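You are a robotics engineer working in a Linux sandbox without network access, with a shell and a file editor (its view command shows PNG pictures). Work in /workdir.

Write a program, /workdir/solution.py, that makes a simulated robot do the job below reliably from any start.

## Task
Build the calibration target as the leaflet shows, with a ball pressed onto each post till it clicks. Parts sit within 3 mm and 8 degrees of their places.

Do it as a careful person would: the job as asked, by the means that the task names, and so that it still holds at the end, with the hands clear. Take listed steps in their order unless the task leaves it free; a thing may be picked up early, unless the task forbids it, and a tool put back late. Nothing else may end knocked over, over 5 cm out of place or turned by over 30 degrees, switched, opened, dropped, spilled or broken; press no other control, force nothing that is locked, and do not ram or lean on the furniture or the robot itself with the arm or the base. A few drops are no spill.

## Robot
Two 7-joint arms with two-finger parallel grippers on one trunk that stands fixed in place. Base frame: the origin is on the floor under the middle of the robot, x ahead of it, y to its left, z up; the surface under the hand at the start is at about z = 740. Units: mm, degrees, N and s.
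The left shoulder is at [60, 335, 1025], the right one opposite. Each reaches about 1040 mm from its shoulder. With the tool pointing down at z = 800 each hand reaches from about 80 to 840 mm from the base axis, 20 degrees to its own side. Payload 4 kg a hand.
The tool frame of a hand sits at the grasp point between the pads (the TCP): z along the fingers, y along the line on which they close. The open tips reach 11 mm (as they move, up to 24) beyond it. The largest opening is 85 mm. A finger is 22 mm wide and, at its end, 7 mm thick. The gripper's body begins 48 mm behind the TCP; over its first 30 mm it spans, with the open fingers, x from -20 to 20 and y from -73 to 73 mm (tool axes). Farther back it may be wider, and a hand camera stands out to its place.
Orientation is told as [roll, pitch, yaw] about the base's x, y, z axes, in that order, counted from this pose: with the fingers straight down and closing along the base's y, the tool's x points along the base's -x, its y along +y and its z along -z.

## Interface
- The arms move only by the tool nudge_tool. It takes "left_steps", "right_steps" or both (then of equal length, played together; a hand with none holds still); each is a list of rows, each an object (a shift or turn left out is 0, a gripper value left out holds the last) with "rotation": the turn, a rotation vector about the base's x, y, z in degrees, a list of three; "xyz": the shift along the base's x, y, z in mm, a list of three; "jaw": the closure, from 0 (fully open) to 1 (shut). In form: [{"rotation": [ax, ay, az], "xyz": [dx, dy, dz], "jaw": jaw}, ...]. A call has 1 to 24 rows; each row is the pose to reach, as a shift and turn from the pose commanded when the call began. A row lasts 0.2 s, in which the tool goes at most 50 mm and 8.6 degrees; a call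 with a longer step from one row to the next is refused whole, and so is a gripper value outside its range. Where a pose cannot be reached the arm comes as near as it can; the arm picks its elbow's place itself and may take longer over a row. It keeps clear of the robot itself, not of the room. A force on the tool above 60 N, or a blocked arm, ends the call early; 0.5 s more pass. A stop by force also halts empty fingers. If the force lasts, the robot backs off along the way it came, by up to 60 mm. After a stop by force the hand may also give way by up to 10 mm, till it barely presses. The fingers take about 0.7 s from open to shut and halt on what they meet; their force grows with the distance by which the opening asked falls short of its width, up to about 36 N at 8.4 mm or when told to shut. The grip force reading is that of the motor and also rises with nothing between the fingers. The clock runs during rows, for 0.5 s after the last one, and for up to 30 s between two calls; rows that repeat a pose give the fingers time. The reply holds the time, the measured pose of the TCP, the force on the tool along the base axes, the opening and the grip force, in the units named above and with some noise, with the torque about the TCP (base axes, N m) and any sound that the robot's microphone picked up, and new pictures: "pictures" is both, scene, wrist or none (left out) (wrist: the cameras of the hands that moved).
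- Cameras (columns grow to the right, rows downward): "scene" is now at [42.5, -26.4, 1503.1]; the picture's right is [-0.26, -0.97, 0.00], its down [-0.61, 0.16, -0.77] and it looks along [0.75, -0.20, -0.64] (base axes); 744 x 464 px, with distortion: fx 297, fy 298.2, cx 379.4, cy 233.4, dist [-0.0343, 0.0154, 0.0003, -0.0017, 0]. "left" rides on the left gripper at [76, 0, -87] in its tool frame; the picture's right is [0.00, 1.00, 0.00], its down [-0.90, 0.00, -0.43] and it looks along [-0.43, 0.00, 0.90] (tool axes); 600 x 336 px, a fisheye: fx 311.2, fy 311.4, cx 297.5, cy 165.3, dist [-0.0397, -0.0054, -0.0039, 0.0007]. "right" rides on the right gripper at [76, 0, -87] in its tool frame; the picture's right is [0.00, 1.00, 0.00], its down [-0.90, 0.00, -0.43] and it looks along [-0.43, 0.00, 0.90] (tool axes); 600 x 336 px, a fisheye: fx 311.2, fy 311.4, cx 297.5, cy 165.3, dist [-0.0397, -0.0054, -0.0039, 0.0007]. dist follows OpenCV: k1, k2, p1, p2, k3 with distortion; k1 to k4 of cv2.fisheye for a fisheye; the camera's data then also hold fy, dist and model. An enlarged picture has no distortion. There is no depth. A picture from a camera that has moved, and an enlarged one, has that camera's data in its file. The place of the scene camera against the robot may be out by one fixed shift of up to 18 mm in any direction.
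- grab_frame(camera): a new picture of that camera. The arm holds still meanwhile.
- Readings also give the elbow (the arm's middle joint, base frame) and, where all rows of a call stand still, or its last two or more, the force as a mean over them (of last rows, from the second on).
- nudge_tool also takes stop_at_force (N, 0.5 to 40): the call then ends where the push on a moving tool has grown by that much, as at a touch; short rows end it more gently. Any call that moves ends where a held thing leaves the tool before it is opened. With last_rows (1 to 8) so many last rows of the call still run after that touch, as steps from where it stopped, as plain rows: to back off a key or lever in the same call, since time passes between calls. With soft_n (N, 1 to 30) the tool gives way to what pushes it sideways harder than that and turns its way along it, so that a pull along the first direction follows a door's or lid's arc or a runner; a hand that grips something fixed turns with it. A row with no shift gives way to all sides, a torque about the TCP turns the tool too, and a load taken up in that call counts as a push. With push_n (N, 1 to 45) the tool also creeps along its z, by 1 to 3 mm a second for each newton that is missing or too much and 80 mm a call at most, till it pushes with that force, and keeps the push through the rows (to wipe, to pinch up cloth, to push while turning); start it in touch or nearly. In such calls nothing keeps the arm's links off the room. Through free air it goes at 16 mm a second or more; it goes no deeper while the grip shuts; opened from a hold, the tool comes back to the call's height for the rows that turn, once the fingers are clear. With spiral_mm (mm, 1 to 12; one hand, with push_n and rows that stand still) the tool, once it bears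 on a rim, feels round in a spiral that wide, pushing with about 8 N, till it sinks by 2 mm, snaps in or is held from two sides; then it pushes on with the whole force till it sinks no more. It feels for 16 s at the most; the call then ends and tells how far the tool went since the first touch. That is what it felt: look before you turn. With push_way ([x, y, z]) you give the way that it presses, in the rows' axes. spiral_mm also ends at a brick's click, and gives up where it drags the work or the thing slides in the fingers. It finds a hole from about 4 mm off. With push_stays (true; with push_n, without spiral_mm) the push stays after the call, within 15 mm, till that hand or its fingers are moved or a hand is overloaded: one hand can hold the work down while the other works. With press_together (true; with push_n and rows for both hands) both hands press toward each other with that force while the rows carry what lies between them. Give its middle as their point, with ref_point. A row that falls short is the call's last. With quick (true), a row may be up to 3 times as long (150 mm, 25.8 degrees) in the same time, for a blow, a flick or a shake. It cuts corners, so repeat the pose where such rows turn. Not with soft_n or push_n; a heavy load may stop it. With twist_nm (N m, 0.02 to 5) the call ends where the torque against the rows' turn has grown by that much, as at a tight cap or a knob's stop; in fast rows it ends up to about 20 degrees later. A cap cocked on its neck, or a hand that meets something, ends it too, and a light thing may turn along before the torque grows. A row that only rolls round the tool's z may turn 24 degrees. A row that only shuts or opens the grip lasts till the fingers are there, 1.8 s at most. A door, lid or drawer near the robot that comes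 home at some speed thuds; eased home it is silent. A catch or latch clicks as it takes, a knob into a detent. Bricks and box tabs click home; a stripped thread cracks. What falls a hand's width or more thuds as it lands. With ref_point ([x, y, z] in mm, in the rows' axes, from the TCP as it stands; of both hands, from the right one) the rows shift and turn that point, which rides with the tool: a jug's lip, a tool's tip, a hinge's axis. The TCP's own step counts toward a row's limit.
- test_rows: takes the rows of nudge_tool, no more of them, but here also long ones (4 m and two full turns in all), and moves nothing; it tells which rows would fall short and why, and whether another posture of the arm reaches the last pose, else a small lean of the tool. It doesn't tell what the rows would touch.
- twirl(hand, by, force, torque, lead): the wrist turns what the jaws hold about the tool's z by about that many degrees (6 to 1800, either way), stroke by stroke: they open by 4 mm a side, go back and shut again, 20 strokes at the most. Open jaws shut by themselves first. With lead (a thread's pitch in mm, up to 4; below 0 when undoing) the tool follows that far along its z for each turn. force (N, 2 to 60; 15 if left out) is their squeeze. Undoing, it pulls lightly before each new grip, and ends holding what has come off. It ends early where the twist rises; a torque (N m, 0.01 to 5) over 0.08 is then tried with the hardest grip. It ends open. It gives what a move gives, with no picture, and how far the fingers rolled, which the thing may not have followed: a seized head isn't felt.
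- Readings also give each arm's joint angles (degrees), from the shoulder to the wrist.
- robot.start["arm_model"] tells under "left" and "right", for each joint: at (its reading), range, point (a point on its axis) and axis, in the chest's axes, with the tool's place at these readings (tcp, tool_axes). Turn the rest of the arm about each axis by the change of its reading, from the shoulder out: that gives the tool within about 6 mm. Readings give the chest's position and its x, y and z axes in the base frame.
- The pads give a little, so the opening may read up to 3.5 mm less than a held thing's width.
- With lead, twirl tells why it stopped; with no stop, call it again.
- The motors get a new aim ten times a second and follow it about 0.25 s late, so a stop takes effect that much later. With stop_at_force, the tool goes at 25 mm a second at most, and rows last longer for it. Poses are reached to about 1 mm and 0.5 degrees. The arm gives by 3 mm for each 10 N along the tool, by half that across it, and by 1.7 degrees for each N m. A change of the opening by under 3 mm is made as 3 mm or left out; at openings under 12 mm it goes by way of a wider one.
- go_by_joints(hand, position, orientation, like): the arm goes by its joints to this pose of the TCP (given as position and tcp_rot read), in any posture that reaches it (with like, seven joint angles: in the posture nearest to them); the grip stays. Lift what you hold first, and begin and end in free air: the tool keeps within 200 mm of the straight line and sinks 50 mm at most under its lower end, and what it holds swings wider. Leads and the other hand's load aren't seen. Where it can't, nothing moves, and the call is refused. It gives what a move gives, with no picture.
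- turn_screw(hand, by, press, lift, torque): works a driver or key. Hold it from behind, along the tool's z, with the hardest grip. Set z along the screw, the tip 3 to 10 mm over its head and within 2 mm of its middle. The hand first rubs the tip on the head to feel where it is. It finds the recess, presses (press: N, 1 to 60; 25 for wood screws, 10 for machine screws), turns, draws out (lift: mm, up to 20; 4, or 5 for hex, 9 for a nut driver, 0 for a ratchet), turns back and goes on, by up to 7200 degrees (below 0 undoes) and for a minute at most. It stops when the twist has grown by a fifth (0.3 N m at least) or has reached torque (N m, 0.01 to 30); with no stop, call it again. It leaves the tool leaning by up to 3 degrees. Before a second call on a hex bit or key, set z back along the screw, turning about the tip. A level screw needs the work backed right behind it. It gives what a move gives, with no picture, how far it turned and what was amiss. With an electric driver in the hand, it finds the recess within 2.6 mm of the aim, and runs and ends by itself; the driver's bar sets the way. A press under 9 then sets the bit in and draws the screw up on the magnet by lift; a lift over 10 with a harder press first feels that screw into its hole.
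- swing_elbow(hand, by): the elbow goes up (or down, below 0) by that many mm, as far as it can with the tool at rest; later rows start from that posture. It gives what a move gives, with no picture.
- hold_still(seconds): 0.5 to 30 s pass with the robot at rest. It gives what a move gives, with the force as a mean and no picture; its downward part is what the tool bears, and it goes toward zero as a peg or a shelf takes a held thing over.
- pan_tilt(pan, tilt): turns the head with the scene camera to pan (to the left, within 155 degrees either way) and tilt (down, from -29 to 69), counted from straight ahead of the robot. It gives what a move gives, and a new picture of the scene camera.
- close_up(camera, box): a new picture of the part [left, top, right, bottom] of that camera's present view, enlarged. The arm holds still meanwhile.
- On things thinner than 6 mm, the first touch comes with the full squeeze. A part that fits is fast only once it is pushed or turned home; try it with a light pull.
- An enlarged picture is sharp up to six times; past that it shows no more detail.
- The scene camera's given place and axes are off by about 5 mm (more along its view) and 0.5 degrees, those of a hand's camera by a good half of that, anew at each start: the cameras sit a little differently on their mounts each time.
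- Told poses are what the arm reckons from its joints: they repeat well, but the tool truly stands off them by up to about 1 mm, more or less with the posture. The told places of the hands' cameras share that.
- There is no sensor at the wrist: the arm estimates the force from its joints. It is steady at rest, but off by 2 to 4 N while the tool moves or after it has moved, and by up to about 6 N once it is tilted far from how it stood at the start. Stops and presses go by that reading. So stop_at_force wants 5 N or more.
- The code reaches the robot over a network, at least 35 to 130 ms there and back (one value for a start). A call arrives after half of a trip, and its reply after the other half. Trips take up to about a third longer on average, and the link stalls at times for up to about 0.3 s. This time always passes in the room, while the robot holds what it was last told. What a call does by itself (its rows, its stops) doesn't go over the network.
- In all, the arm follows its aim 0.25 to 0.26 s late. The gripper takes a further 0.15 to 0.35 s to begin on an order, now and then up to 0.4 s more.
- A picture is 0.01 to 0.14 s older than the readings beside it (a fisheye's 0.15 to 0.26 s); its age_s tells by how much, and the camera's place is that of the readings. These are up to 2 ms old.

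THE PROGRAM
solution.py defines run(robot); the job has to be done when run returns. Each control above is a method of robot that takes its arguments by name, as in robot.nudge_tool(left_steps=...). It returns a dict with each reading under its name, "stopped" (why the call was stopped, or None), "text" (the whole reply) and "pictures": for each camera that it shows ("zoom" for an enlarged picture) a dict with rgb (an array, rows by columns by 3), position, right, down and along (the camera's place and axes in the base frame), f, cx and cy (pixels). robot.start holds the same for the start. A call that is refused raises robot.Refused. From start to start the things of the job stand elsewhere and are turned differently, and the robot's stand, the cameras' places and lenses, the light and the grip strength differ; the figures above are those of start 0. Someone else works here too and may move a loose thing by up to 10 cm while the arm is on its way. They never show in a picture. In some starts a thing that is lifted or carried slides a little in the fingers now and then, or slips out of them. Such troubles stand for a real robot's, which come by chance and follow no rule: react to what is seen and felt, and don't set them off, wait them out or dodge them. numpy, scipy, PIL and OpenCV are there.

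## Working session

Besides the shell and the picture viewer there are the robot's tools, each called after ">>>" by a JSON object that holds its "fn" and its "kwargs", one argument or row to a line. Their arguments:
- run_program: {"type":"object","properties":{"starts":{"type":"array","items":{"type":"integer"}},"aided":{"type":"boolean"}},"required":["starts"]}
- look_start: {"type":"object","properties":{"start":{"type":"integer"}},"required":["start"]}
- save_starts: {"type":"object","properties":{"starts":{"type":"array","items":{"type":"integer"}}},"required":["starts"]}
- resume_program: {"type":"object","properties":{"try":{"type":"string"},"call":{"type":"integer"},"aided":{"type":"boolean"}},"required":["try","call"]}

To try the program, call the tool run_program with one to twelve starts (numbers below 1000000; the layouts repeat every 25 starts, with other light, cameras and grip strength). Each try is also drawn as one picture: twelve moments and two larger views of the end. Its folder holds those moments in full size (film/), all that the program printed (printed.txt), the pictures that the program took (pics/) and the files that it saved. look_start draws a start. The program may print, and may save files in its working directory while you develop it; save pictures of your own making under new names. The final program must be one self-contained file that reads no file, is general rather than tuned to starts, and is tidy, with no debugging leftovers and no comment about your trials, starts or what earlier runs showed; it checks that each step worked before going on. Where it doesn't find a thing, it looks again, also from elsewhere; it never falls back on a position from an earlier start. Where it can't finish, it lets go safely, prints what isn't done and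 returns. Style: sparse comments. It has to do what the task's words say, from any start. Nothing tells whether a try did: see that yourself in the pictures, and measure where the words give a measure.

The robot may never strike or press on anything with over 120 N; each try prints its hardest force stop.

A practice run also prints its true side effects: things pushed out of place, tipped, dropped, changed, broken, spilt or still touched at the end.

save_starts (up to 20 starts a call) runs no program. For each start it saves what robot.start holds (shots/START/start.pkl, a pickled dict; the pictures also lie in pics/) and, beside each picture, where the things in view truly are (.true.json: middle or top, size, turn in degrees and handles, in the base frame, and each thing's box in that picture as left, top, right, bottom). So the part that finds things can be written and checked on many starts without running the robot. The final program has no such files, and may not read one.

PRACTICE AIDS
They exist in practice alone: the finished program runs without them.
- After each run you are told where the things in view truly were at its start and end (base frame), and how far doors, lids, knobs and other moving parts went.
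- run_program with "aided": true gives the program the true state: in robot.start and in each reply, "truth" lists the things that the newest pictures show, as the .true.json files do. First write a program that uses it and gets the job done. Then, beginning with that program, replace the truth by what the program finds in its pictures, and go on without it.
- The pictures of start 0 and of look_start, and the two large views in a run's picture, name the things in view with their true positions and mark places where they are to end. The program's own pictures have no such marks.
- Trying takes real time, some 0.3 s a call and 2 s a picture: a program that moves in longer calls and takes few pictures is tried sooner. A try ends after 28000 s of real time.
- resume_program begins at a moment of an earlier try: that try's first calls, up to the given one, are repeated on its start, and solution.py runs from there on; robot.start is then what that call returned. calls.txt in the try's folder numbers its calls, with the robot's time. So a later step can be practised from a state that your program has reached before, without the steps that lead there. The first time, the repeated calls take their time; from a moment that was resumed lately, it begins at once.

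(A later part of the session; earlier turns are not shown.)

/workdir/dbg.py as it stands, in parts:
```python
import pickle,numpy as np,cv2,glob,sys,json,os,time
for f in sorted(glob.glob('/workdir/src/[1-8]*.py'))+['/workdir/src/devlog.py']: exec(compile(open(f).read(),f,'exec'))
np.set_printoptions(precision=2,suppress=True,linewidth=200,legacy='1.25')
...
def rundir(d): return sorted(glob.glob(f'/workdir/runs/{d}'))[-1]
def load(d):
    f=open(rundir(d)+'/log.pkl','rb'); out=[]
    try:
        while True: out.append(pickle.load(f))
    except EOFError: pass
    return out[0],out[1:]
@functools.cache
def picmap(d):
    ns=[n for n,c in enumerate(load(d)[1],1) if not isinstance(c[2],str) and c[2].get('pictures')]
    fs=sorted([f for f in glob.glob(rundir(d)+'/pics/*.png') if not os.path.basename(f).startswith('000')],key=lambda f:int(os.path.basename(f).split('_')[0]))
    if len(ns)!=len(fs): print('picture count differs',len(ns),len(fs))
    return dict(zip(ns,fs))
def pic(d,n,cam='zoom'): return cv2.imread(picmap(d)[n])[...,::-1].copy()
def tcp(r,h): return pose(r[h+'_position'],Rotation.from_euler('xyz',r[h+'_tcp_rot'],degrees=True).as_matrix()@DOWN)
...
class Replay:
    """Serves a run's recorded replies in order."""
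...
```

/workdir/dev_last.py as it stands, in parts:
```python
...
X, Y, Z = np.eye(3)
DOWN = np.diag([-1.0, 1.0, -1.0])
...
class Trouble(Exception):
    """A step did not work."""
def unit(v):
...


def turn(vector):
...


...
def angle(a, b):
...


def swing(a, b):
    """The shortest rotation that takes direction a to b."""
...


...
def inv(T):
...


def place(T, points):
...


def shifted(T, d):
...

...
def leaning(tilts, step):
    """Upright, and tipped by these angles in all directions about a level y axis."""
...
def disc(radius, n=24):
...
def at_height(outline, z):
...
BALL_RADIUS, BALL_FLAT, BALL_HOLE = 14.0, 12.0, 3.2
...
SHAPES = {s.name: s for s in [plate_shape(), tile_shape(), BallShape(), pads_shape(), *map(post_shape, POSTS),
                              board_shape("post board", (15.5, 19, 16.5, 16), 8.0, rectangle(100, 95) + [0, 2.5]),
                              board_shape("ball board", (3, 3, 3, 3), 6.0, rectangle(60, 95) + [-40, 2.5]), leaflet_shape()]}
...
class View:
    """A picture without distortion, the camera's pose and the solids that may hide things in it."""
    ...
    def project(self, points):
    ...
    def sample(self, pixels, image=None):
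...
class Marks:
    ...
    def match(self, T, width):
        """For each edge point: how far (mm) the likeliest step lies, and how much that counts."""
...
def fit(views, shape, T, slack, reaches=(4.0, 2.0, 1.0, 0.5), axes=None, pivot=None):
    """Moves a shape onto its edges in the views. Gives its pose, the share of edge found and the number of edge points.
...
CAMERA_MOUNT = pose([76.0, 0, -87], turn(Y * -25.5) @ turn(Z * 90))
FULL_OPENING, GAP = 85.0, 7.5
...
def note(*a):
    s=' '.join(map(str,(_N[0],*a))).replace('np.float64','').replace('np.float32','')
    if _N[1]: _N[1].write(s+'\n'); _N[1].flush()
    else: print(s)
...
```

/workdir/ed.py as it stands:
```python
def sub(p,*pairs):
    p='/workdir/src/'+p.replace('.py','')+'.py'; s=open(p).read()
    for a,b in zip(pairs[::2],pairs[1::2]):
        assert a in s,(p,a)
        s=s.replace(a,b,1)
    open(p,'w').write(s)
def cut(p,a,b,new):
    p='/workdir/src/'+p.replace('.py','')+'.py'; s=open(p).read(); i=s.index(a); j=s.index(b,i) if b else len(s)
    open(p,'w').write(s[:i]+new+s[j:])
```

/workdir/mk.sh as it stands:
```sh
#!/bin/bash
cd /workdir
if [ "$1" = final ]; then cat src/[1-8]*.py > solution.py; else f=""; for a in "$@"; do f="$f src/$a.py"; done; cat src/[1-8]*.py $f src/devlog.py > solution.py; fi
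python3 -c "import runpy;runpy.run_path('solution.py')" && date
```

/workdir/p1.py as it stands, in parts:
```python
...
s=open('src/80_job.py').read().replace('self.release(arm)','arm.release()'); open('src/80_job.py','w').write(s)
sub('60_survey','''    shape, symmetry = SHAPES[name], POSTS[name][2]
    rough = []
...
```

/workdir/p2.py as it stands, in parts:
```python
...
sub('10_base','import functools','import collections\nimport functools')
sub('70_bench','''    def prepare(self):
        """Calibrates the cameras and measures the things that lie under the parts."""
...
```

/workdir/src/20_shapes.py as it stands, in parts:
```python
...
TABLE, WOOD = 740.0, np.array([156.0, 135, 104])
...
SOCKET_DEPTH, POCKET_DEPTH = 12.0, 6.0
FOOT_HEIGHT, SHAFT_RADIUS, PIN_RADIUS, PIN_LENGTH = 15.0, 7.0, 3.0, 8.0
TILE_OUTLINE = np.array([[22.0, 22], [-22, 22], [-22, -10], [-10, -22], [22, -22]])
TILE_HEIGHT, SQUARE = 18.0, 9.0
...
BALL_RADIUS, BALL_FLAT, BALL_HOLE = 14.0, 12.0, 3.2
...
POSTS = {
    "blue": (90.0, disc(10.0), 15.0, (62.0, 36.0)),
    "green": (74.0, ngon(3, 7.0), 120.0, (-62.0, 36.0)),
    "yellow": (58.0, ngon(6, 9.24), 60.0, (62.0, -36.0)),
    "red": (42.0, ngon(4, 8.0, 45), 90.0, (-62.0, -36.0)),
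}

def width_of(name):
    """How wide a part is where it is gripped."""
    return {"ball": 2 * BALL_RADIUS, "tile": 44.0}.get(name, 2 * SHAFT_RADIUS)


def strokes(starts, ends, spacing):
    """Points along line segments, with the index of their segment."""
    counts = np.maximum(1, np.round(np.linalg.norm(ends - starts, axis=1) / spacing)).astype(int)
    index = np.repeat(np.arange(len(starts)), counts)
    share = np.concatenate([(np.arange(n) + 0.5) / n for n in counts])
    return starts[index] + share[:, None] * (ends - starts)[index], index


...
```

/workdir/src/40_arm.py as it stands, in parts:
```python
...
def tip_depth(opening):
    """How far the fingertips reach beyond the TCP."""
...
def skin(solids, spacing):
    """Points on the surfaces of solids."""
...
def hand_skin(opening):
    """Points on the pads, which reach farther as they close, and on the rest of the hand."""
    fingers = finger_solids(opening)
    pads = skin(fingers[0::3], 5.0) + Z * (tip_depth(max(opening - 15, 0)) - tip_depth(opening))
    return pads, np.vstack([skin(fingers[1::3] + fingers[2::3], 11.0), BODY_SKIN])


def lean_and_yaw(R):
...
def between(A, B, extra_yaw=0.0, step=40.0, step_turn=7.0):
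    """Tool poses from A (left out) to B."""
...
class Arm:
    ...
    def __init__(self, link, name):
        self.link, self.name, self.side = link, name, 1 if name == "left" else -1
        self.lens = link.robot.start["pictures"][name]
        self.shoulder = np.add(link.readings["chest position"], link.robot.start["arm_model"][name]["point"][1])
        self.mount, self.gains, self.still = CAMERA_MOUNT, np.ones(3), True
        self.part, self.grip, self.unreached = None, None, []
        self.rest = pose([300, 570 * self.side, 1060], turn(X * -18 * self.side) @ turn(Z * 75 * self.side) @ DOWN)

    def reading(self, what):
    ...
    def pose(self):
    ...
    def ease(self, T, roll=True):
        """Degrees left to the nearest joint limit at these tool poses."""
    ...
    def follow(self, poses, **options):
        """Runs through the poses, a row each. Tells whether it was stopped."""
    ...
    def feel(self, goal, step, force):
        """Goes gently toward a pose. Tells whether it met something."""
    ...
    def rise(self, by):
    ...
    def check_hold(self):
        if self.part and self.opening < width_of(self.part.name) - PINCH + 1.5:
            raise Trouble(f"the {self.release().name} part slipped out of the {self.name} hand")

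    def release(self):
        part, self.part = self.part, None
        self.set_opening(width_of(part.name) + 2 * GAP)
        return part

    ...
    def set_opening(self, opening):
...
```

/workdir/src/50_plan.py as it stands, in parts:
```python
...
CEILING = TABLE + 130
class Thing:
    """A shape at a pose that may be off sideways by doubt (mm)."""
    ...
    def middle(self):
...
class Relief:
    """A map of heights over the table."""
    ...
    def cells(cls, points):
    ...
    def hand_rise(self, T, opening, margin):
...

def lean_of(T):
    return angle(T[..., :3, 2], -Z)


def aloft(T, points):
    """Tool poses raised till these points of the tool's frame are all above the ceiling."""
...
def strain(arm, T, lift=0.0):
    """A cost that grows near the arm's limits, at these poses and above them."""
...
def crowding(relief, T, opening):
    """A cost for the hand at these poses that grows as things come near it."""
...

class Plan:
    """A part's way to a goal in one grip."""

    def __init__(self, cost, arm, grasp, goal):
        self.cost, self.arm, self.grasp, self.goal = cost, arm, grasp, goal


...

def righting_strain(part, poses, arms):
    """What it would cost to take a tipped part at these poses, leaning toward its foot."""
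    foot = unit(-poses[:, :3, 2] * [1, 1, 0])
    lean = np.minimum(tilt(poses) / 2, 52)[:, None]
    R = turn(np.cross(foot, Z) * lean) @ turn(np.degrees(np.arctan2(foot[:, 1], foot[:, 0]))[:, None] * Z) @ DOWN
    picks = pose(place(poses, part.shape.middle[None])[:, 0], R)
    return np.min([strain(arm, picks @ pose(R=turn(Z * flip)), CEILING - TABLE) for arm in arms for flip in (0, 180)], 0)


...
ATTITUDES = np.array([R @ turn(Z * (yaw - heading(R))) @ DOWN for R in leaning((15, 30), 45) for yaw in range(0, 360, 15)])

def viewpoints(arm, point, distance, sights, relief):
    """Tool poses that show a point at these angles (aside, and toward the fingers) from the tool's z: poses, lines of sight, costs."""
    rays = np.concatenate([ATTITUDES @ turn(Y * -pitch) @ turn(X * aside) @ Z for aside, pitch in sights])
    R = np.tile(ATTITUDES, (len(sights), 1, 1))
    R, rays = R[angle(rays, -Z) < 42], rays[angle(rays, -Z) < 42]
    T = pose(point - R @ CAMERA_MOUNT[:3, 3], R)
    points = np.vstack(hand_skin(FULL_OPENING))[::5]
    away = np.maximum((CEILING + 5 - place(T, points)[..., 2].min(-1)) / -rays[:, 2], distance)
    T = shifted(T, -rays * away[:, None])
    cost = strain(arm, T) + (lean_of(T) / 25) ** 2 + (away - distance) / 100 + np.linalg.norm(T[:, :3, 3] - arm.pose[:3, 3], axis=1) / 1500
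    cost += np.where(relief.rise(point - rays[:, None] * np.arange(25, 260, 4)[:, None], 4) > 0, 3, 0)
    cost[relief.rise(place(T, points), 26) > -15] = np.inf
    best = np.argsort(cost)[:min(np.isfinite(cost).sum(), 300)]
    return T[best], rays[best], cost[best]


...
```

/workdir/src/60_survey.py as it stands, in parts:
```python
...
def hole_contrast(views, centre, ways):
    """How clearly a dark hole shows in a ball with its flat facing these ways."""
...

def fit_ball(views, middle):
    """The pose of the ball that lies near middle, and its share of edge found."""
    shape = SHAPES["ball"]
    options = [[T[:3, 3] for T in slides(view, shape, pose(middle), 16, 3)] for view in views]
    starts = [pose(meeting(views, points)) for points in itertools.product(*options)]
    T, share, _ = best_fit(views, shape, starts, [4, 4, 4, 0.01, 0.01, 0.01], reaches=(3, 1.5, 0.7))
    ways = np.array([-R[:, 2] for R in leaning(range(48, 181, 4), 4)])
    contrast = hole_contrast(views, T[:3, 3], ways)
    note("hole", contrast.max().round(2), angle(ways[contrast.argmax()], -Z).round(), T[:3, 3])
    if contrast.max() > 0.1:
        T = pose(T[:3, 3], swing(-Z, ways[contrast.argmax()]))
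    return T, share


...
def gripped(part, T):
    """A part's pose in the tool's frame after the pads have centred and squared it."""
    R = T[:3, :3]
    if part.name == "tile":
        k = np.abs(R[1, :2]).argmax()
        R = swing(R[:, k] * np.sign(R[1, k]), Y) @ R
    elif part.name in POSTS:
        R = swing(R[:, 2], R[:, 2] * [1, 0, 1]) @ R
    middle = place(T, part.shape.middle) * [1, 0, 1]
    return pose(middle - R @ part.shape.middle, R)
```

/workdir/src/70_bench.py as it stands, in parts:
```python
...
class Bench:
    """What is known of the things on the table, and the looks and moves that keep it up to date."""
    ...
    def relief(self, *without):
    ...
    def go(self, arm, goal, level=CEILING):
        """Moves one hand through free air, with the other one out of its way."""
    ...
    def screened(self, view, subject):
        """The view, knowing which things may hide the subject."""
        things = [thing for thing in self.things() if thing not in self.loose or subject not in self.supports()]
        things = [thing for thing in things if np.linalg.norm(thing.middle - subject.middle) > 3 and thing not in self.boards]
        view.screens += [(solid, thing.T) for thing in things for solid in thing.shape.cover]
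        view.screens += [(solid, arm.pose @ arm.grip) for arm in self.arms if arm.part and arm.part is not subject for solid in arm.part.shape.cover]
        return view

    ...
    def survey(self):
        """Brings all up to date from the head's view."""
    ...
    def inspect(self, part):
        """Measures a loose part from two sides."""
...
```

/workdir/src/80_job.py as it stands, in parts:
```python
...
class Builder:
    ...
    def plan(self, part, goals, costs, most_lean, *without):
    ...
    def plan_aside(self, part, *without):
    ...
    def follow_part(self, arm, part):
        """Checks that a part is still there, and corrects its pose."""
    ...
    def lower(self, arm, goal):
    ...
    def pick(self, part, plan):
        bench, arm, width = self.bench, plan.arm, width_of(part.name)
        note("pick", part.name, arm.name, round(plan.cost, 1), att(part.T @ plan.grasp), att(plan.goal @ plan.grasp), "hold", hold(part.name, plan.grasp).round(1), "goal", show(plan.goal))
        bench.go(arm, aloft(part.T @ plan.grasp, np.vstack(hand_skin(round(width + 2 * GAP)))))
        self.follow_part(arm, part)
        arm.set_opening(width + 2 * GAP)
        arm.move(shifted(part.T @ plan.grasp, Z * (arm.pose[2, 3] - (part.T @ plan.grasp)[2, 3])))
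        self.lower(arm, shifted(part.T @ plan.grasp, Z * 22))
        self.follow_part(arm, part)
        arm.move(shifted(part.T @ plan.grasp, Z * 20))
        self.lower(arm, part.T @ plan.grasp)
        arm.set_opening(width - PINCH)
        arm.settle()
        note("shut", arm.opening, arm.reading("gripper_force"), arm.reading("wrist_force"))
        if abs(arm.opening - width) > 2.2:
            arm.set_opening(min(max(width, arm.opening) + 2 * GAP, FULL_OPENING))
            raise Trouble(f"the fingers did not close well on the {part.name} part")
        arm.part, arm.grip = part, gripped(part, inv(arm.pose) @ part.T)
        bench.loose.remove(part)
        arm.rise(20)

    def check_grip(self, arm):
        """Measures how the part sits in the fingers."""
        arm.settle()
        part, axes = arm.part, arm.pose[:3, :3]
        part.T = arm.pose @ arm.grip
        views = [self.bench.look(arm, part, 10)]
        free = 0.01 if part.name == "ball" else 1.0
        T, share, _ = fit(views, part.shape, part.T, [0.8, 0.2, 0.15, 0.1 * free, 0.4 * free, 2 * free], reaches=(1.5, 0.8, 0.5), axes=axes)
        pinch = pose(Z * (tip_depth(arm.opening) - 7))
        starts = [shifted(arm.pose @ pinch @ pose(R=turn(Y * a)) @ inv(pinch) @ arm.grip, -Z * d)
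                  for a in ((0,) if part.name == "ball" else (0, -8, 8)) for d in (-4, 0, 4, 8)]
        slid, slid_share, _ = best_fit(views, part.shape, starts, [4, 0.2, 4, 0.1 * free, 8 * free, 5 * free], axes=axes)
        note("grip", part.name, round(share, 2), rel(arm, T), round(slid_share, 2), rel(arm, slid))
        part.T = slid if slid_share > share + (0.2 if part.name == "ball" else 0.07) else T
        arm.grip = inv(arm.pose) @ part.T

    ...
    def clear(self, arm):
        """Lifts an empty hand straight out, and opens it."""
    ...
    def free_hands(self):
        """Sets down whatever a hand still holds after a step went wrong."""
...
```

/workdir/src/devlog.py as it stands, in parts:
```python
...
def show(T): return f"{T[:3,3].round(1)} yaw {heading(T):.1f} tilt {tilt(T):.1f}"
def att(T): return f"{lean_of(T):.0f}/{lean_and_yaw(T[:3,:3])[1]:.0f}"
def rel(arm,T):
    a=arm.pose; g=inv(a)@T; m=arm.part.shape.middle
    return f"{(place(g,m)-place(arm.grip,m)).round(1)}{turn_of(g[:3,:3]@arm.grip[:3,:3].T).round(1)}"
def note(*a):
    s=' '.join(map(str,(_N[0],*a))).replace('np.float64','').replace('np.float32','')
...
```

```bash
cd /workdir && python3 - <<'E'
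exec(open('ed.py').read())
cut('50_plan','@functools.cache\ndef grasps','def lean_of','''class Grip:
    """Tool poses in a part's frame that close on it squarely, and the points of it that the pads may bear on."""

    def __init__(self, width, poses, touch, gap=GAP, cost=0.0):
        self.width, self.poses, self.touch, self.cost = width, poses, touch, cost
        self.opening = min(width + 2 * gap, FULL_OPENING)

    def hold(self, grasp):
        """How deep inside the pads' outline the part is touched, in mm."""
        q = place(inv(grasp), self.touch)
        return np.minimum(11 - np.abs(q[..., 0]), tip_depth(self.width) - q[..., 2]).max(-1)


def grasps_across(name, width, yaws, bite, slide=0.0):
    poses = []
    for lean in np.arange(-180, 180, 7.5):
        R = turn(Y * lean) @ DOWN
        droop = max(-bite * R[2, 2], 0) + 11 * abs(R[2, 0])
        if name == "ball":
            heights = [0.0] if abs(lean) < 70 else []
        elif name == "tile":
            heights = [POCKET_DEPTH + 2.2 + droop, 2.5 + droop] if abs(lean) <= 60 else [TILE_HEIGHT / 2]
        else:
            heights = [max(FOOT_HEIGHT + 2.5 + droop, POSTS[name][0] - (30 if abs(lean) <= 60 else 42) + slide)] if abs(lean) < 120 else []
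        for height in heights:
            poses.append(pose(R=turn(yaws[:, None] * Z)) @ pose(Z * height - R[:, 2] * (tip_depth(width) - bite), R))
    return np.concatenate(poses)


@functools.cache
def grips(name):
    """The usual way to hold a part, and those for tight spots."""
    if name == "ball":
        width, touch, yaws, bite = 2 * BALL_RADIUS, np.zeros((1, 3)), np.arange(0, 360, 7.5), 10.0
    elif name == "tile":
        touch = np.vstack([at_height(np.vstack([disc(7, 8), [0, 0]]), z) for z in (3, 9, 15)])
        width, yaws, bite = np.ptp(TILE_OUTLINE), np.arange(0, 360, 90), 4.0
    else:
        touch = np.arange(FOOT_HEIGHT + 3, POSTS[name][0] - PIN_LENGTH - 3)[:, None] * Z
        width, yaws, bite = 2 * SHAFT_RADIUS, np.arange(0, 360, 15), 7.0
    usual = grasps_across(name, width, yaws, bite)
    found = [Grip(width, usual, touch), Grip(width, usual, touch, 3.5, 4.0)]
    if name in POSTS:
        length = POSTS[name][0]
        found.append(Grip(width, np.concatenate([grasps_across(name, width, yaws, bite, s) for s in (-22, 18)]), touch, 5.0, 4.0))
        if length < FULL_OPENING - 8:
            ends = [pose(Z * length / 2, turn(Z * roll) @ turn(X * side)) @ pose([x, 0, bite - tip_depth(length)])
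                    for roll in np.arange(0, 360, 7.5) for side in (90, -90) for x in (-6, -3, 0, 3, 6)]
            found.append(Grip(length, np.array(ends), Z[None] * length / 2))
    return found


''')
cut('50_plan','class Plan:','def righting_strain','''Plan = collections.namedtuple("Plan", "cost arm grip grasp goal")


def free_grasps(part, relief, arms):
    """The grasps that can be had on a part where it lies: arm, grip, tool poses in the part's frame and their costs."""
    frame, options = part.T, []
    if part.name == "ball":
        frame = pose(part.T[:3, 3], turn(Z * np.degrees(np.arctan2(part.T[1, 2], part.T[0, 2]))))
    for grip in grips(part.name):
        picks = frame @ grip.poses
        picks = picks[(np.abs(picks[:, 2, 1]) < (0.5 if part.name == "tile" else 0.14)) & (lean_of(picks) < 68)]
        picks = picks[np.max([arm.ease(picks) for arm in arms], 0) > 3]
        picks = shifted(picks, np.maximum(relief.hand_rise(picks, grip.opening, 2), 0)[:, None] * Z)
        picks = picks[grip.hold(inv(part.T) @ picks) > 2.4]
        found = inv(part.T) @ picks
        cost = crowding(relief, picks, grip.opening) + np.maximum(6.5 - grip.hold(found), 0) * 0.6 + (lean_of(picks) / 35) ** 2
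        cost += grip.cost + np.where(np.abs(found[:, 2, 1]) > 0.75, 4, 0)
        if part.name in POSTS:
            cost += np.maximum(25 - angle(place(found, CAMERA_MOUNT[:3, 3][None])[:, 0] - part.shape.middle, Z), 0) / 12
        options += [(arm, grip, found, cost + strain(arm, picks, CEILING - TABLE)) for arm in arms]
    return options


def best_plan(part, options, goals, goal_costs, relief, most_lean):
    """The cheapest way to take a part to one of the goal poses in one of these grasps, if there is one."""
    best = None
    for arm, grip, held, held_costs in options:
        worthwhile = held_costs < (best.cost if best else np.inf)
        held, held_costs = held[worthwhile], held_costs[worthwhile]
        upward = np.einsum("gk,hkj->hgj", goals[:, 2, :3], held[:, :3, :3])
        lean = np.degrees(np.arccos(np.clip(-upward[..., 2], -1, 1)))
        i, j = np.nonzero((lean <= most_lean) & (np.abs(upward[..., 1]) < 0.14))
        cost = held_costs[i] + np.broadcast_to(goal_costs, len(goals))[j] + (lean[i, j] / 25) ** 2
        order = np.argsort(cost)[:30000]
        puts = goals[j[order]] @ held[i[order]]
        cost = cost[order] + strain(arm, puts, np.maximum(CEILING - goals[j[order], 2, 3], 40))
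        cost += np.abs(arm.roll(puts) - arm.roll(part.T @ held)[i[order]]) / 150
        ranked = np.argsort(cost)[:min(np.isfinite(cost).sum(), 3000)]
        for first in range(0, len(ranked), 100):
            batch = ranked[first:first + 100]
            if best and cost[batch[0]] > best.cost:
                break
            total = cost[batch] + crowding(relief, puts[batch], min(grip.width + 2 * GAP, FULL_OPENING))
            if total.min() < (best.cost if best else np.inf):
                k = order[batch[total.argmin()]]
                best = Plan(total.min(), arm, grip, held[i[k]], goals[j[k]])
    return best


''')
cut('20_shapes' if 'def width_of' in open('src/20_shapes.py').read() else '10_base','def width_of','def strokes','')
import re
for f in ('40_arm','50_plan','70_bench','80_job'):
    s=open(f'src/{f}.py').read()
    s=s.replace('arm.grip)','arm.held)').replace('arm.grip,','arm.held,').replace('arm.grip ','arm.held ').replace('arm.grip\n','arm.held\n')
    open(f'src/{f}.py','w').write(s)
sub('40_arm','self.part, self.grip, self.unreached = None, None, []','self.part, self.grip, self.held, self.unreached = None, None, None, []',
'width_of(self.part.name) - PINCH','self.grip.width - PINCH','width_of(part.name) + 2 * GAP','self.grip.width + 2 * GAP')
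sub('80_job','[(arm, inv(arm.held)[None], np.zeros(1))]','[(arm, arm.grip, inv(arm.held)[None], np.zeros(1))]',
'bench, arm, width = self.bench, plan.arm, width_of(part.name)','bench, arm, width = self.bench, plan.arm, plan.grip.width',
'"hold", hold(part.name, plan.grasp).round(1)','"open", plan.grip.opening, "hold", plan.grip.hold(plan.grasp).round(1)',
'hand_skin(round(width + 2 * GAP))','hand_skin(plan.grip.opening)',
'arm.set_opening(width + 2 * GAP)','arm.set_opening(plan.grip.opening)',
'arm.set_opening(min(max(width, arm.opening) + 2 * GAP, FULL_OPENING))','arm.set_opening(max(plan.grip.opening, arm.opening + 6))',
'arm.part, arm.held = part, gripped(','arm.part, arm.grip, arm.held = part, plan.grip, gripped(')
cut('60_survey','    R = T[:3, :3]\n    if part.name == "tile":','    middle = place(T, part.shape.middle) * [1, 0, 1]','''    R = T[:3, :3]
    k = np.abs(R[1]).argmax()
    if part.name == "tile" or (part.name in POSTS and k == 2):
        R = swing(R[:, k] * np.sign(R[1, k]), Y) @ R
    elif part.name in POSTS:
        R = swing(R[:, 2], R[:, 2] * [1, 0, 1]) @ R
''')
s=open('src/devlog.py').read().replace('arm.grip','arm.held'); open('src/devlog.py','w').write(s)
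E
grep -n "arm.grip\b\|width_of\|\.grip" src/[1-8]*.py | cut -c1-170; cat > t3.py <<'E'
exec(open('dbg.py').read())
th,ground,T=pickle.load(open('s9.pkl','rb'))
things=[Thing(*t) for t in th]; part=[t for t in things if t.name=='green'][0]
b=Bench(Replay('013_start9')); b.ground=ground
b.plate=things[0]; b.boards=things[1:3]; b.leaflet=things[3]; b.loose=things[4:]
B=Builder(b); t=time.time()
for a,g,f,c in free_grasps(part,b.relief(),b.arms): print(a.name,g.width,g.opening,len(f),c.min(initial=99))
p=B.plan_aside(part); print(time.time()-t)
print(p.cost,p.arm.name,p.grip.width,att(part.T@p.grasp),p.grip.hold(p.grasp),show(p.goal))
E
python3 t3.py
```

```text
src/40_arm.py:107:        self.part, self.grip, self.held, self.unreached = None, None, None, []
src/40_arm.py:223:        if self.part and self.opening < self.grip.width - PINCH + 1.5:
src/40_arm.py:228:        self.set_opening(self.grip.width + 2 * GAP)
src/50_plan.py:140:Plan = collections.namedtuple("Plan", "cost arm grip grasp goal")
src/80_job.py:71:        plan = best_plan(arm.part, [(arm, arm.grip, inv(arm.held)[None], np.zeros(1))], goals, costs, self.bench.relief(), most_lean)
src/80_job.py:90:        bench, arm, width = self.bench, plan.arm, plan.grip.width
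src/80_job.py:91:        note("pick", part.name, arm.name, round(plan.cost, 1), att(part.T @ plan.grasp), att(plan.goal @ plan.grasp), "open", plan.grip.opening, "hold", 
src/80_job.py:92:        bench.go(arm, aloft(part.T @ plan.grasp, np.vstack(hand_skin(plan.grip.opening))))
src/80_job.py:94:        arm.set_opening(plan.grip.opening)
src/80_job.py:104:            arm.set_opening(max(plan.grip.opening, arm.opening + 6))
src/80_job.py:106:        arm.part, arm.grip, arm.held = part, plan.grip, gripped(part, inv(arm.pose) @ part.T)
left 14.0 29.0 0 99.0
right 14.0 29.0 0 99.0
left 14.0 21.0 0 99.0
right 14.0 21.0 0 99.0
left 14.0 24.0 0 99.0
right 14.0 24.0 0 99.0
left 74.0 85.0 0 99.0
right 74.0 85.0 0 99.0
0.505650520324707Traceback (most recent call last):
  File "/workdir/t3.py", line 9, in <module>
    print(p.cost,p.arm.name,p.grip.width,att(part.T@p.grasp),p.grip.hold(p.grasp),show(p.goal))
          ^^^^^^
AttributeError: 'NoneType' object has no attribute 'cost'
```

```bash
cd /workdir && sed -i 's/b.loose=things\[4:\]/b.loose=[t for t in things[4:] if t.name not in ("blue","tile")]/' t3.py && python3 t3.py
```

```text
left 14.0 29.0 0 99.0
right 14.0 29.0 0 99.0
left 14.0 21.0 0 99.0
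right 14.0 21.0 0 99.0
left 14.0 24.0 0 99.0
right 14.0 24.0 0 99.0
left 74.0 85.0 1 9.636680458669856
right 74.0 85.0 1 99.0
0.5667610168457031
25.503908259735322 left 74.0 15/169 2.419078695274555 [409.3 -80.6 747.3] yaw -56.3 tilt 90.3
```

```bash
cd /workdir && cat >> t3.py <<'E'
g=grips('green')[-1]
for wo in ('','leaflet','post board','green'):
    R=Relief([t for t in b.things() if t.name!=wo],ground)
    picks=part.T@g.poses
    picks=picks[(np.abs(picks[:,2,1])<.14)&(lean_of(picks)<50)]
    picks=picks[b.arms[0].ease(picks)>3]
    pads,rest=hand_skin(85.)
    r1=R.rise(place(picks,pads),2)+1.6; r2=R.rise(place(picks,rest),7)+6
    x=place(inv(inv(part.T)@picks),g.touch)[:,0,0]
    print(wo); print([(att(p),round(xx),round(a,1),round(c,1)) for p,xx,a,c in zip(picks,x,r1,r2) if lean_and_yaw(p[:3,:3])[1]>0 and lean_of(p)<25])
E
python3 t3.py | tail -8 | sed 's/np.float64//g'
```

```text
[('23/169', 6, 18.2, 2.6), ('23/169', 3, 17.1, 1.5), ('23/169', 0, 15.9, 0.3), ('23/169', -3, 14.7, -0.8), ('23/169', -6, 5.0, -2.0), ('15/169', 6, 16.5, 0.4), ('15/169', 3, 15.7, -0.4), ('15/169', 0, 14.9, -1.2), ('15/169', -3, 14.1, -2.0), ('15/169', -6, 4.7, -2.8), ('8/169', 6, 14.5, -1.5), ('8/169', 3, 14.1, 1.6), ('8/169', 0, 13.7, 8.5), ('8/169', -3, 13.3, 11.7), ('8/169', -6, 8.2, 18.6)]
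leaflet
[('23/169', 6, 18.2, 2.6), ('23/169', 3, 17.1, 1.5), ('23/169', 0, 15.9, 0.3), ('23/169', -3, 14.7, -0.8), ('23/169', -6, 5.0, -2.0), ('15/169', 6, 16.5, 0.4), ('15/169', 3, 15.7, -0.4), ('15/169', 0, 14.9, -1.2), ('15/169', -3, 14.1, -2.0), ('15/169', -6, 4.7, -2.8), ('8/169', 6, 14.5, -1.7), ('8/169', 3, 14.1, -2.1), ('8/169', 0, 13.7, -2.5), ('8/169', -3, 13.3, -2.9), ('8/169', -6, 8.2, -3.3)]
post board
[('23/169', 6, 9.6, -5.9), ('23/169', 3, 8.5, -7.1), ('23/169', 0, 7.3, -8.2), ('23/169', -3, 6.2, -9.4), ('23/169', -6, 5.0, -10.6), ('15/169', 6, 7.9, -8.2), ('15/169', 3, 7.1, -9.0), ('15/169', 0, 6.3, -9.7), ('15/169', -3, 5.5, -10.5), ('15/169', -6, 4.7, -11.3), ('8/169', 6, 5.9, -1.5), ('8/169', 3, 5.5, 1.6), ('8/169', 0, 5.1, 8.5), ('8/169', -3, 4.7, 11.7), ('8/169', -6, 4.3, 18.6)]
green
[('23/169', 6, 18.2, 2.6), ('23/169', 3, 17.1, 1.5), ('23/169', 0, 15.9, 0.3), ('23/169', -3, 14.7, -0.8), ('23/169', -6, 5.0, -2.0), ('15/169', 6, 16.5, 0.4), ('15/169', 3, 15.7, -0.4), ('15/169', 0, 14.9, -1.2), ('15/169', -3, 14.1, -2.0), ('15/169', -6, 4.7, -2.8), ('8/169', 6, 14.5, -1.5), ('8/169', 3, 14.1, 1.6), ('8/169', 0, 13.7, 8.5), ('8/169', -3, 13.3, 11.7), ('8/169', -6, 8.2, 18.6)]
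```

```bash
cd /workdir && python3 - <<'E'
exec(open('ed.py').read())
sub('40_arm','''    """Points on the pads, which reach farther as they close, and on the rest of the hand."""''','''    """Points on the pads, which reach farther as they close, and on the rest of the hand."""''',
'tip_depth(max(opening - 15, 0))','tip_depth(max(opening - 12, 0))')
sub('50_plan','''def viewpoints(arm''','''def fingertips_on(point, R):
    """Tool poses that put the lowest edge of the shut fingertips on a point."""
    toe = np.clip(-50 * R[..., 2, :] * [1, 1, 0], [-5, -4, 0], [5, 4, 0]) + Z * (tip_depth(0) - 4)
    return pose(point + Z * 4 - (R @ toe[..., None])[..., 0], R)


def best_drag(part, relief, arms):
    """An arm, a tool pose on top of a low part, and a shift that takes the part to where there is more room."""
    body = place(part.T, skin(part.shape.cover, 5.0))
    top = part.middle + Z * {"ball": BALL_RADIUS, "tile": TILE_HEIGHT / 2}.get(part.name, SHAFT_RADIUS)
    room = cv2.distanceTransform((relief.maps[0] < body[:, 2].min() + 2).astype(np.uint8), cv2.DIST_L2, 3) * Relief.CELL
    shifts = np.vstack([at_height(disc(length, 36), 0) for length in (25, 50, 80)])
    steps = np.linspace(0.2, 1, 5)[:, None, None] * shifts
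    left = room[Relief.cells(body + steps[:, :, None])]
    touching = (left == 0).mean(-1).max(0) - (room[Relief.cells(body)] == 0).mean()
    cost = np.where(touching > 0, np.inf, -np.minimum(left[-1], 30).mean(-1) / 3) + np.linalg.norm(top + shifts - [450, 0, 0] - Z * top[2], axis=1) / 60
    starts = fingertips_on(top, ATTITUDES)
    for shift in shifts[np.argsort(cost)[:min(np.isfinite(cost).sum(), 20)]]:
        poses = np.array([shifted(starts, shift * s) for s in (0, 0.33, 0.67, 1)])
        free = np.where(relief.hand_rise(poses, 0, 2).max(0) > 0, np.inf, (lean_of(starts) / 12) ** 2)
        costs = np.array([free + strain(arm, poses, CEILING - TABLE).max(0) for arm in arms])
        if np.isfinite(costs.min()):
            k, n = np.unravel_index(costs.argmin(), costs.shape)
            return arms[k], starts[n], shift
    raise Trouble(f"the {part.name} part can be neither gripped nor drawn out")


def viewpoints(arm''')
sub('80_job','''    def check_grip(self, arm):''','''    def drag(self, part, arm, touch, shift):
        """Draws a part along the table under the shut fingertips."""
        note("drag", part.name, arm.name, att(touch), shift.round())
        self.bench.go(arm, aloft(touch, np.vstack(hand_skin(0))))
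        self.follow_part(arm, part)
        arm.set_opening(0)
        self.lower(arm, shifted(touch, Z * 10))
        arm.feel(shifted(touch, -Z * 5), 2.0, 5)
        note("touch", (arm.pose[:3, 3] - touch[:3, 3]).round(1), arm.reading("wrist_force"))
        arm.follow(between(arm.pose, shifted(arm.pose, shift), step=3.5), push_n=7, push_way=[0, 0, -1])
        note("dragged", (arm.pose[:3, 3] - touch[:3, 3]).round(1), arm.reading("wrist_force"))
        self.clear(arm)

    def check_grip(self, arm):''')
E
cat > src/e5.py <<'E'


def run(robot):
    bench=Bench(robot); B=Builder(bench)
    for name,sh in (('green',None),('green',[0,50,0]),('green',[-40,0,0]),('ball',[-30,0,0]),('tile',[-30,0,0]),('green',[30,30,0])):
        try:
            B.free_hands(); bench.survey()
            part=min([t for t in bench.loose if t.name==name],key=lambda t:t.middle[2]+t.middle[0]/100)
            bench.inspect(part); a=part.middle
            arm,touch,shift=best_drag(part,bench.relief(part),bench.arms)
            if sh: shift=np.array(sh,float)
            B.drag(part,arm,touch,shift)
            bench.survey()
            part=min([t for t in bench.loose if t.name==name],key=lambda t:np.linalg.norm(t.middle-a))
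            note('RESULT',name,shift,(part.middle-a).round(),show(part.T))
        except Trouble as e:
            note('TROUBLE',e)
E
python3 t3.py | sed -n 7,10p; cat >> t3.py <<'E'
a,T,s=best_drag(part,b.relief(part),b.arms); print(a.name,att(T),s)
E
python3 t3.py | tail -1; ./mk.sh e5
```

```text
left 74.0 85.0 3 9.417932731750327
right 74.0 85.0 3 99.0
0.5428061485290527
26.081380766222406 left 74.0 23/169 3.169955454584654 [442.1 204.3 747.3] yaw -131.3 tilt 90.3
left 15/30 [ -0.   -80.15   0.  ]
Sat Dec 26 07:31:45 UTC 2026
```

>>> {"fn": "run_program", "kwargs": {
  "starts": [15]
}}

```text
start 15: the program ran to its end; ended at 386 s after 193 calls; force stops 0; side effects: none; picture: runs/018_start15/film.png
truly, at the start (base frame, mm): socket plate middle [573.0, -34.0, 751.0], turned -74.0 degrees; red post middle [550.0, 266.0, 770.0], turned -87.0 degrees; yellow post middle [714.0, 8.0, 769.0], turned -10.0 degrees; green post middle [439.0, 294.0, 750.0], turned -161.0 degrees; blue post middle [651.0, 172.0, 794.0], turned -87.0 degrees; chequered tile middle [666.0, -409.0, 758.0], turned 39.0 degrees; white gauge ball middle [524.0, -375.0, 762.0], turned 144.0 degrees; white gauge ball middle [732.0, -289.0, 753.0], turned -10.0 degrees; white gauge ball middle [486.0, -309.0, 762.0], turned -96.0 degrees; white gauge ball middle [596.0, -167.0, 753.0], turned 177.0 degrees; ball board middle [580.0, -330.0, 747.0], turned -91.0 degrees; post board middle [598.0, 219.0, 748.0], turned -87.0 degrees
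truly, at the end (base frame, mm): socket plate middle [573.0, -34.0, 751.0], turned -74.0 degrees; red post middle [550.0, 266.0, 770.0], turned -87.0 degrees; yellow post middle [714.0, 8.0, 769.0], turned -10.0 degrees; green post middle [419.0, 297.0, 750.0], turned -180.0 degrees; blue post middle [651.0, 172.0, 794.0], turned -87.0 degrees; chequered tile middle [635.0, -408.0, 758.0], turned 39.0 degrees; white gauge ball middle [524.0, -375.0, 762.0], turned 144.0 degrees; white gauge ball middle [732.0, -289.0, 753.0], turned -10.0 degrees; white gauge ball middle [486.0, -309.0, 762.0], turned -96.0 degrees; white gauge ball middle [583.0, -177.0, 754.0], turned 139.0 degrees; green hose plug middle [356.0, 642.0, 756.0], turned 0.0 degrees; red hose plug middle [397.0, 642.0, 756.0], turned 0.0 degrees; hose board middle [330.0, 870.0, 744.0], turned -90.0 degrees
```

```bash
cd /workdir && grep  "drag\|touch\|RESULT\|TROUBLE\|inspect" runs/018_start15/notes.txt | cut -c1-200
```

```text
42 inspect green left 0.74 [474.5 295.1 746. ] yaw 91.6 tilt 89.8 was [477.1 297.4 746.8] yaw 91.1 tilt 89.6
42 drag green left 0/-120 [-14. -79.   0.]
48 touch [-0.2 -0.6  0.3] [ 0.5 -0.4  0.6]
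49 dragged [-12.2 -77.4   0.3] [0.8 2.6 6.7]
59 RESULT green [-13.92 -78.94   0.  ] [-10. -75.   1.] [464.7 219.6 746.7] yaw 91.2 tilt 89.5
69 inspect green left 0.79 [462.3 218.1 745.8] yaw 91.5 tilt 89.9 was [464.7 219.6 746.8] yaw 91.1 tilt 89.6
69 drag green right 0/-120 [ 0. 50.  0.]
77 touch [-0.8 -0.4 -0.2] [-0.5  1.4  1.8]
78 dragged [ 0.7 50.7 -0.4] [-0.1 -1.7  6.6]
87 RESULT green [ 0. 50.  0.] [ 3. 52.  1.] [465.8 269.6 746.8] yaw 90.6 tilt 89.6
97 inspect green left 0.78 [463.3 267.6 745.9] yaw 90.9 tilt 89.9 was [465.8 269.7 746.7] yaw 90.8 tilt 89.4
97 drag green left 0/-120 [-40.   0.   0.]
103 touch [ 0.8 -0.1  0.4] [-0.3 -0.3  0.7]
104 dragged [-36.9   0.4   0.3] [2.7 0.8 5.6]
114 RESULT green [-40.   0.   0.] [-36.   3.   1.] [427.7 270.2 746.9] yaw 90.1 tilt 89.7
124 inspect ball right 0.63 [ 594.4 -168.   751.2] yaw -0.0 tilt 0.0 was [ 595.7 -166.6  752. ] yaw -0.0 tilt 0.0
124 drag ball right 0/-120 [-30.   0.   0.]
130 touch [ 0.   0.2 -0.7] [-0.1  0.   2. ]
131 dragged [-29.9   0.2  -3.9] [-0.4  0.2  2.8]
139 RESULT ball [-30.   0.   0.] [-10.  -8.  -0.] [ 584.5 -175.9  752. ] yaw -0.0 tilt 0.0
149 inspect tile right 0.66 [ 664.4 -409.3  747.1] yaw 39.1 tilt 0.4 was [ 662.7 -406.6  748.9] yaw 39.1 tilt 1.9
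149 drag tile right 0/-120 [-30.   0.   0.]
155 touch [ 0.4  0.1 -1.4] [ 0.5 -1.6  1.4]
156 dragged [-28.2   0.5  -1.6] [ 3.2 -0.1  5.2]
165 RESULT tile [-30.   0.   0.] [-31.   3.  -0.] [ 632.7 -406.5  749. ] yaw 39.1 tilt 2.1
175 inspect green left 0.81 [424.9 267.9 746.4] yaw 90.6 tilt 89.8 was [427.7 270.3 746.8] yaw 90.2 tilt 89.6
175 drag green right 0/-120 [30. 30.  0.]
183 touch [ 0.   0.1 -0.8] [-0.4 -0.3  0.9]
184 dragged [30.5 31.  -0.8] [-0.6 -3.1  8.1]
193 RESULT green [30. 30.  0.] [32. 32.  1.] [456.8 299.7 746.9] yaw -32.0 tilt 89.7
```

```bash
cd /workdir && python3 - <<'E'
exec(open('ed.py').read())
cut('50_plan','        length = POSTS[name][0]\n        found.append(Grip(width, np.conc','    return found\n\n\ndef lean_of','''        found.append(Grip(width, np.concatenate([grasps_across(name, width, yaws, bite, s) for s in (-22, 18)]), touch, 5.0, 4.0))
''')
sub('50_plan','self.opening = min(width + 2 * gap, FULL_OPENING)','self.opening = width + 2 * gap',
'min(grip.width + 2 * GAP, FULL_OPENING)','grip.width + 2 * GAP')
s=open('src/50_plan.py').read().replace('grasps_across','grasps'); open('src/50_plan.py','w').write(s)
cut('60_survey','    R = T[:3, :3]\n    k = np.abs(R[1]).argmax()','    elif part.name in POSTS:\n        R = swing(R[:, 2], R','''    R = T[:3, :3]
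    if part.name == "tile":
        k = np.abs(R[1, :2]).argmax()
        R = swing(R[:, k] * np.sign(R[1, k]), Y) @ R
''')
sub('60_survey','''def fit_ball(views, middle):''','''def outline_cut(view, centre, ways):
    """How much better a ball's outline suits a flat that faces these ways than a whole sphere."""
    centre = fit([view], SHAPES["ball"], pose(centre), [2, 2, 2, 0.01, 0.01, 0.01], reaches=(1.5, 0.7, 0.4))[0][:3, 3]
    sight, radii = unit(view.eye - centre), np.arange(11.0, 15.5, 0.1)
    out = unit(at_height(disc(1, 120), 0)) @ swing(Z, sight).T
    profile = cv2.blur(view.sample(view.project(centre + out[:, None] * radii[:, None])), (1, 3))
    contrast = np.linalg.norm(np.gradient(profile, axis=1), axis=-1) / (np.linalg.norm(profile, axis=-1) + 40)
    strength = cv2.dilate(contrast / (contrast.max(1, keepdims=True) + 0.01), np.ones((1, 3)))
    across, along = ways @ out.T, np.abs(ways @ sight)[:, None]
    dip = np.arccos(np.minimum(BALL_FLAT / BALL_RADIUS / np.hypot(across, along), 1)) - np.arctan2(along, across)
    radius = BALL_RADIUS * np.cos(np.maximum(dip, 0))
    at = lambda r: strength[np.arange(len(out)), np.round((r - radii[0]) / 0.1).astype(int)]
    return np.sum((at(radius) - at(np.full_like(radius, BALL_RADIUS))) * np.clip(BALL_RADIUS - radius - 0.3, 0, 0.7), 1) * 3 / 60


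def fit_ball(views, middle):''')
E
cat > t4.py <<'E'
exec(open('dbg.py').read())
import re,io,contextlib
def cases(d):
    s,c=load(d); N=open(rundir(d)+'/notes.txt').read().split('\n')
    mounts={};gains={}
    for l in N:
        m=re.match(r'(\d+) calibrate (\w+) ([\d.]+) \[(.*)\]',l)
        if m: mounts[m[2]]=pose(np.array(m[4].split(),float),CAMERA_MOUNT[:3,:3])
        m=re.match(r'(\d+) inspect ball (\w+) ([\d.]+) \[(.*?)\] yaw \S+ tilt (\S+)',l)
        if m:
            n=int(m[1]); h=m[2]; ns=[k for k in picmap(d) if k<=n][-2:]; views=[]
            for k in ns:
                p=dict(c[k-1][2]['pictures']['zoom']); p['rgb']=pic(d,k)
                j=max(i for i in range(k) if not isinstance(c[i][2],str) and h+'_position' in c[i][2])
                views.append(View(p,tcp(c[j][2],h)@mounts[h]))
            yield n,views,np.array(m[4].split(),float),float(m[5]),float(m[3])
if __name__=='__main__':
  out=[]
  for d in ('012_start2','012_start10','013_start0','013_start1','013_start13','013_start15','013_start17','013_start19'):
    for n,views,ce,tl,sh in cases(d):
        if sh>0.3: out.append((d,n,views,ce,tl))
  pickle.dump([(d,n,[(v.rgb.astype(np.float16),v.f,v.centre,v.T) for v in vs],ce,tl) for d,n,vs,ce,tl in out],open('balls.pkl','wb'))
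E
python3 t4.py; cat > t5.py <<'E'
exec(open('dbg.py').read())
ways=np.array([-R[:,2] for R in leaning(range(32,181,4),4)])
for d,n,vs,ce,tl in pickle.load(open('balls.pkl','rb')):
    views=[]
    for rgb,f,c,T in vs:
        v=View({'rgb':rgb,'f':f,'cx':c[0]+.5,'cy':c[1]+.5},T); v.rgb=rgb.astype(np.float32); views.append(v)
    cut=sum(outline_cut(v,ce,ways) for v in views); h=hole_contrast(views,ce,ways); t=cut+h
    w=lambda a:f"{a.max():.2f}@{angle(ways[a.argmax()],-Z):.0f}/{np.degrees(np.arctan2(*ways[a.argmax()][1::-1])):.0f}"
    print(d[4:],n,ce[2],tl,'cut',w(cut),'hole',w(h),'sum',w(t),[(round(angle(v.eye-ce,Z)),round(np.degrees(np.arctan2(*(v.eye-ce)[1::-1])))) for v in views])
E
python3 t5.py
```

```text
start2 271 751.4 0.0 cut 0.01@104/-0 hole 0.00@0/-180 sum 0.00@0/-180 [(30, -50), (31, 81)]
start2 327 760.4 0.0 cut 0.00@100/-8 hole 0.00@0/-180 sum 0.00@0/-180 [(30, -65), (32, 67)]
start2 380 760.8 0.0 cut 0.00@0/-180 hole 0.00@0/-180 sum 0.00@0/-180 [(30, -65), (31, 81)]
start2 434 752.8 132.0 cut 0.14@60/72 hole 0.40@100/80 sum 0.33@100/80 [(30, -65), (31, 66)]
start2 473 752.4 108.0 cut 0.24@100/-24 hole 0.42@92/-16 sum 0.62@96/-16 [(30, -50), (31, 80)]
start2 512 751.9 100.0 cut 0.06@88/-4 hole 0.84@96/12 sum 0.82@96/12 [(30, -50), (31, 81)]
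start2 554 750.8 0.0 cut 0.00@104/-0 hole 0.00@0/-180 sum 0.00@0/-180 [(30, -50), (31, 81)]
start10 379 751.9 0.0 cut 0.00@112/52 hole 0.00@0/-180 sum 0.00@0/-180 [(31, -37), (31, 97)]
start10 433 752.9 100.0 cut 0.30@100/88 hole 0.42@104/76 sum 0.68@112/76 [(31, -36), (31, 95)]
start10 472 761.3 0.0 cut 0.00@0/-180 hole 0.00@0/-180 sum 0.00@0/-180 [(31, -82), (31, 82)]
start10 524 751.7 0.0 cut 0.01@84/72 hole 0.00@0/-180 sum 0.00@0/-180 [(31, -36), (31, 96)]
start10 588 751.8 0.0 cut 0.00@0/-180 hole 0.00@0/-180 sum 0.00@0/-180 [(21, -60), (31, 126)]
start0 349 752.0 0.0 cut 0.27@112/128 hole 0.00@0/-180 sum 0.00@48/-68 [(31, -51), (32, 81)]
start0 404 751.8 0.0 cut 0.00@0/-180 hole 0.00@0/-180 sum 0.00@0/-180 [(31, -50), (32, 81)]
start0 457 761.0 0.0 cut 0.25@128/88 hole 0.00@0/-180 sum 0.00@48/-80 [(31, -66), (32, 66)]
start0 511 751.7 0.0 cut 0.35@64/24 hole 0.00@0/-180 sum 0.35@64/24 [(31, -125), (32, 6)]
start1 393 761.0 0.0 cut 0.00@0/-180 hole 0.00@0/-180 sum 0.00@0/-180 [(31, -65), (32, 66)]
start1 445 752.1 0.0 cut 0.00@104/4 hole 0.00@0/-180 sum 0.00@0/-180 [(31, -51), (32, 81)]
start1 499 761.3 0.0 cut 0.00@0/-180 hole 0.00@0/-180 sum 0.00@0/-180 [(32, 156), (31, 25)]
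start1 553 751.2 0.0 cut 0.00@64/156 hole 0.00@0/-180 sum 0.00@64/156 [(36, 72), (23, -121)]
start13 457 752.2 0.0 cut 0.00@0/-180 hole 0.00@0/-180 sum 0.00@0/-180 [(32, 36), (30, -95)]
start13 509 761.5 0.0 cut 0.00@0/-180 hole 0.00@0/-180 sum 0.00@0/-180 [(30, 155), (31, 25)]
start13 561 752.5 0.0 cut 0.00@0/-180 hole 0.00@0/-180 sum 0.00@0/-180 [(31, -65), (31, 79)]
start13 614 752.7 132.0 cut 0.05@124/-84 hole 0.68@132/-88 sum 0.71@132/-88 [(24, -76), (31, 105)]
start15 359 760.3 0.0 cut 0.00@0/-180 hole 0.00@0/-180 sum 0.00@0/-180 [(32, -81), (31, 50)]
start15 412 760.3 0.0 cut 0.00@0/-180 hole 0.00@0/-180 sum 0.00@0/-180 [(31, -65), (31, 65)]
start15 466 750.9 0.0 cut 0.00@112/-24 hole 0.00@0/-180 sum 0.00@0/-180 [(31, -67), (31, 66)]
start15 520 751.6 0.0 cut 0.00@124/64 hole 0.00@0/-180 sum 0.00@0/-180 [(31, -51), (31, 80)]
start17 420 751.6 0.0 cut 0.01@124/80 hole 0.00@0/-180 sum 0.00@0/-180 [(30, -169), (31, -40)]
start17 474 751.9 0.0 cut 0.00@0/-180 hole 0.00@0/-180 sum 0.00@0/-180 [(31, -80), (32, 50)]
start17 504 761.8 0.0 cut 0.29@52/128 hole 0.00@0/-180 sum 0.29@52/128 [(31, 155), (32, 25)]
start17 585 752.7 0.0 cut 0.03@84/-8 hole 0.00@0/-180 sum 0.03@56/8 [(30, 175), (31, -54)]
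start17 667 751.4 0.0 cut 0.01@96/132 hole 0.00@0/-180 sum 0.00@68/152 [(31, 66), (30, -65)]
start17 720 751.7 0.0 cut 0.00@0/-180 hole 0.00@0/-180 sum 0.00@0/-180 [(24, -76), (32, 105)]
start17 772 752.4 0.0 cut 0.15@56/-140 hole 0.00@0/-180 sum 0.15@56/-140 [(30, 175), (31, -54)]
start17 853 752.1 0.0 cut 0.01@124/52 hole 0.00@0/-180 sum 0.00@0/-180 [(30, 175), (31, -54)]
start17 933 752.7 0.0 cut 0.26@72/-84 hole 0.00@0/-180 sum 0.26@72/-84 [(30, 176), (31, -54)]
start17 1013 752.4 0.0 cut 0.04@52/128 hole 0.00@0/-180 sum 0.04@52/128 [(30, 175), (31, -54)]
start17 1043 752.9 0.0 cut 0.00@68/136 hole 0.00@0/-180 sum 0.00@68/136 [(31, 50), (31, -80)]
start17 1122 752.5 0.0 cut 0.00@124/56 hole 0.00@0/-180 sum 0.00@0/-180 [(30, 175), (31, -54)]
start17 1202 753.2 0.0 cut 0.01@124/56 hole 0.00@0/-180 sum 0.00@0/-180 [(30, 175), (31, -53)]
start17 1282 752.8 0.0 cut 0.01@124/56 hole 0.00@0/-180 sum 0.00@0/-180 [(30, 175), (31, -54)]
start17 1313 753.0 128.0 cut 0.11@92/-40 hole 0.84@124/-28 sum 0.84@124/-28 [(31, 35), (30, -94)]
start17 1355 752.1 104.0 cut 0.03@100/-100 hole 0.53@100/-100 sum 0.56@100/-100 [(30, 176), (31, -54)]
start17 1392 751.3 0.0 cut 0.00@124/56 hole 0.00@0/-180 sum 0.00@0/-180 [(30, 175), (31, -54)]
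start19 343 760.8 0.0 cut 0.00@0/-180 hole 0.00@0/-180 sum 0.00@0/-180 [(32, -77), (31, 77)]
start19 396 751.3 0.0 cut 0.00@72/128 hole 0.00@0/-180 sum 0.00@72/128 [(32, 35), (30, -94)]
start19 424 751.6 0.0 cut 0.00@0/-180 hole 0.00@0/-180 sum 0.00@0/-180 [(32, 36), (30, -94)]
start19 478 751.7 0.0 cut 0.00@104/12 hole 0.00@0/-180 sum 0.00@0/-180 [(32, -32), (31, 92)]
start19 532 761.0 0.0 cut 0.00@0/-180 hole 0.00@0/-180 sum 0.00@0/-180 [(32, -63), (31, 62)]
```

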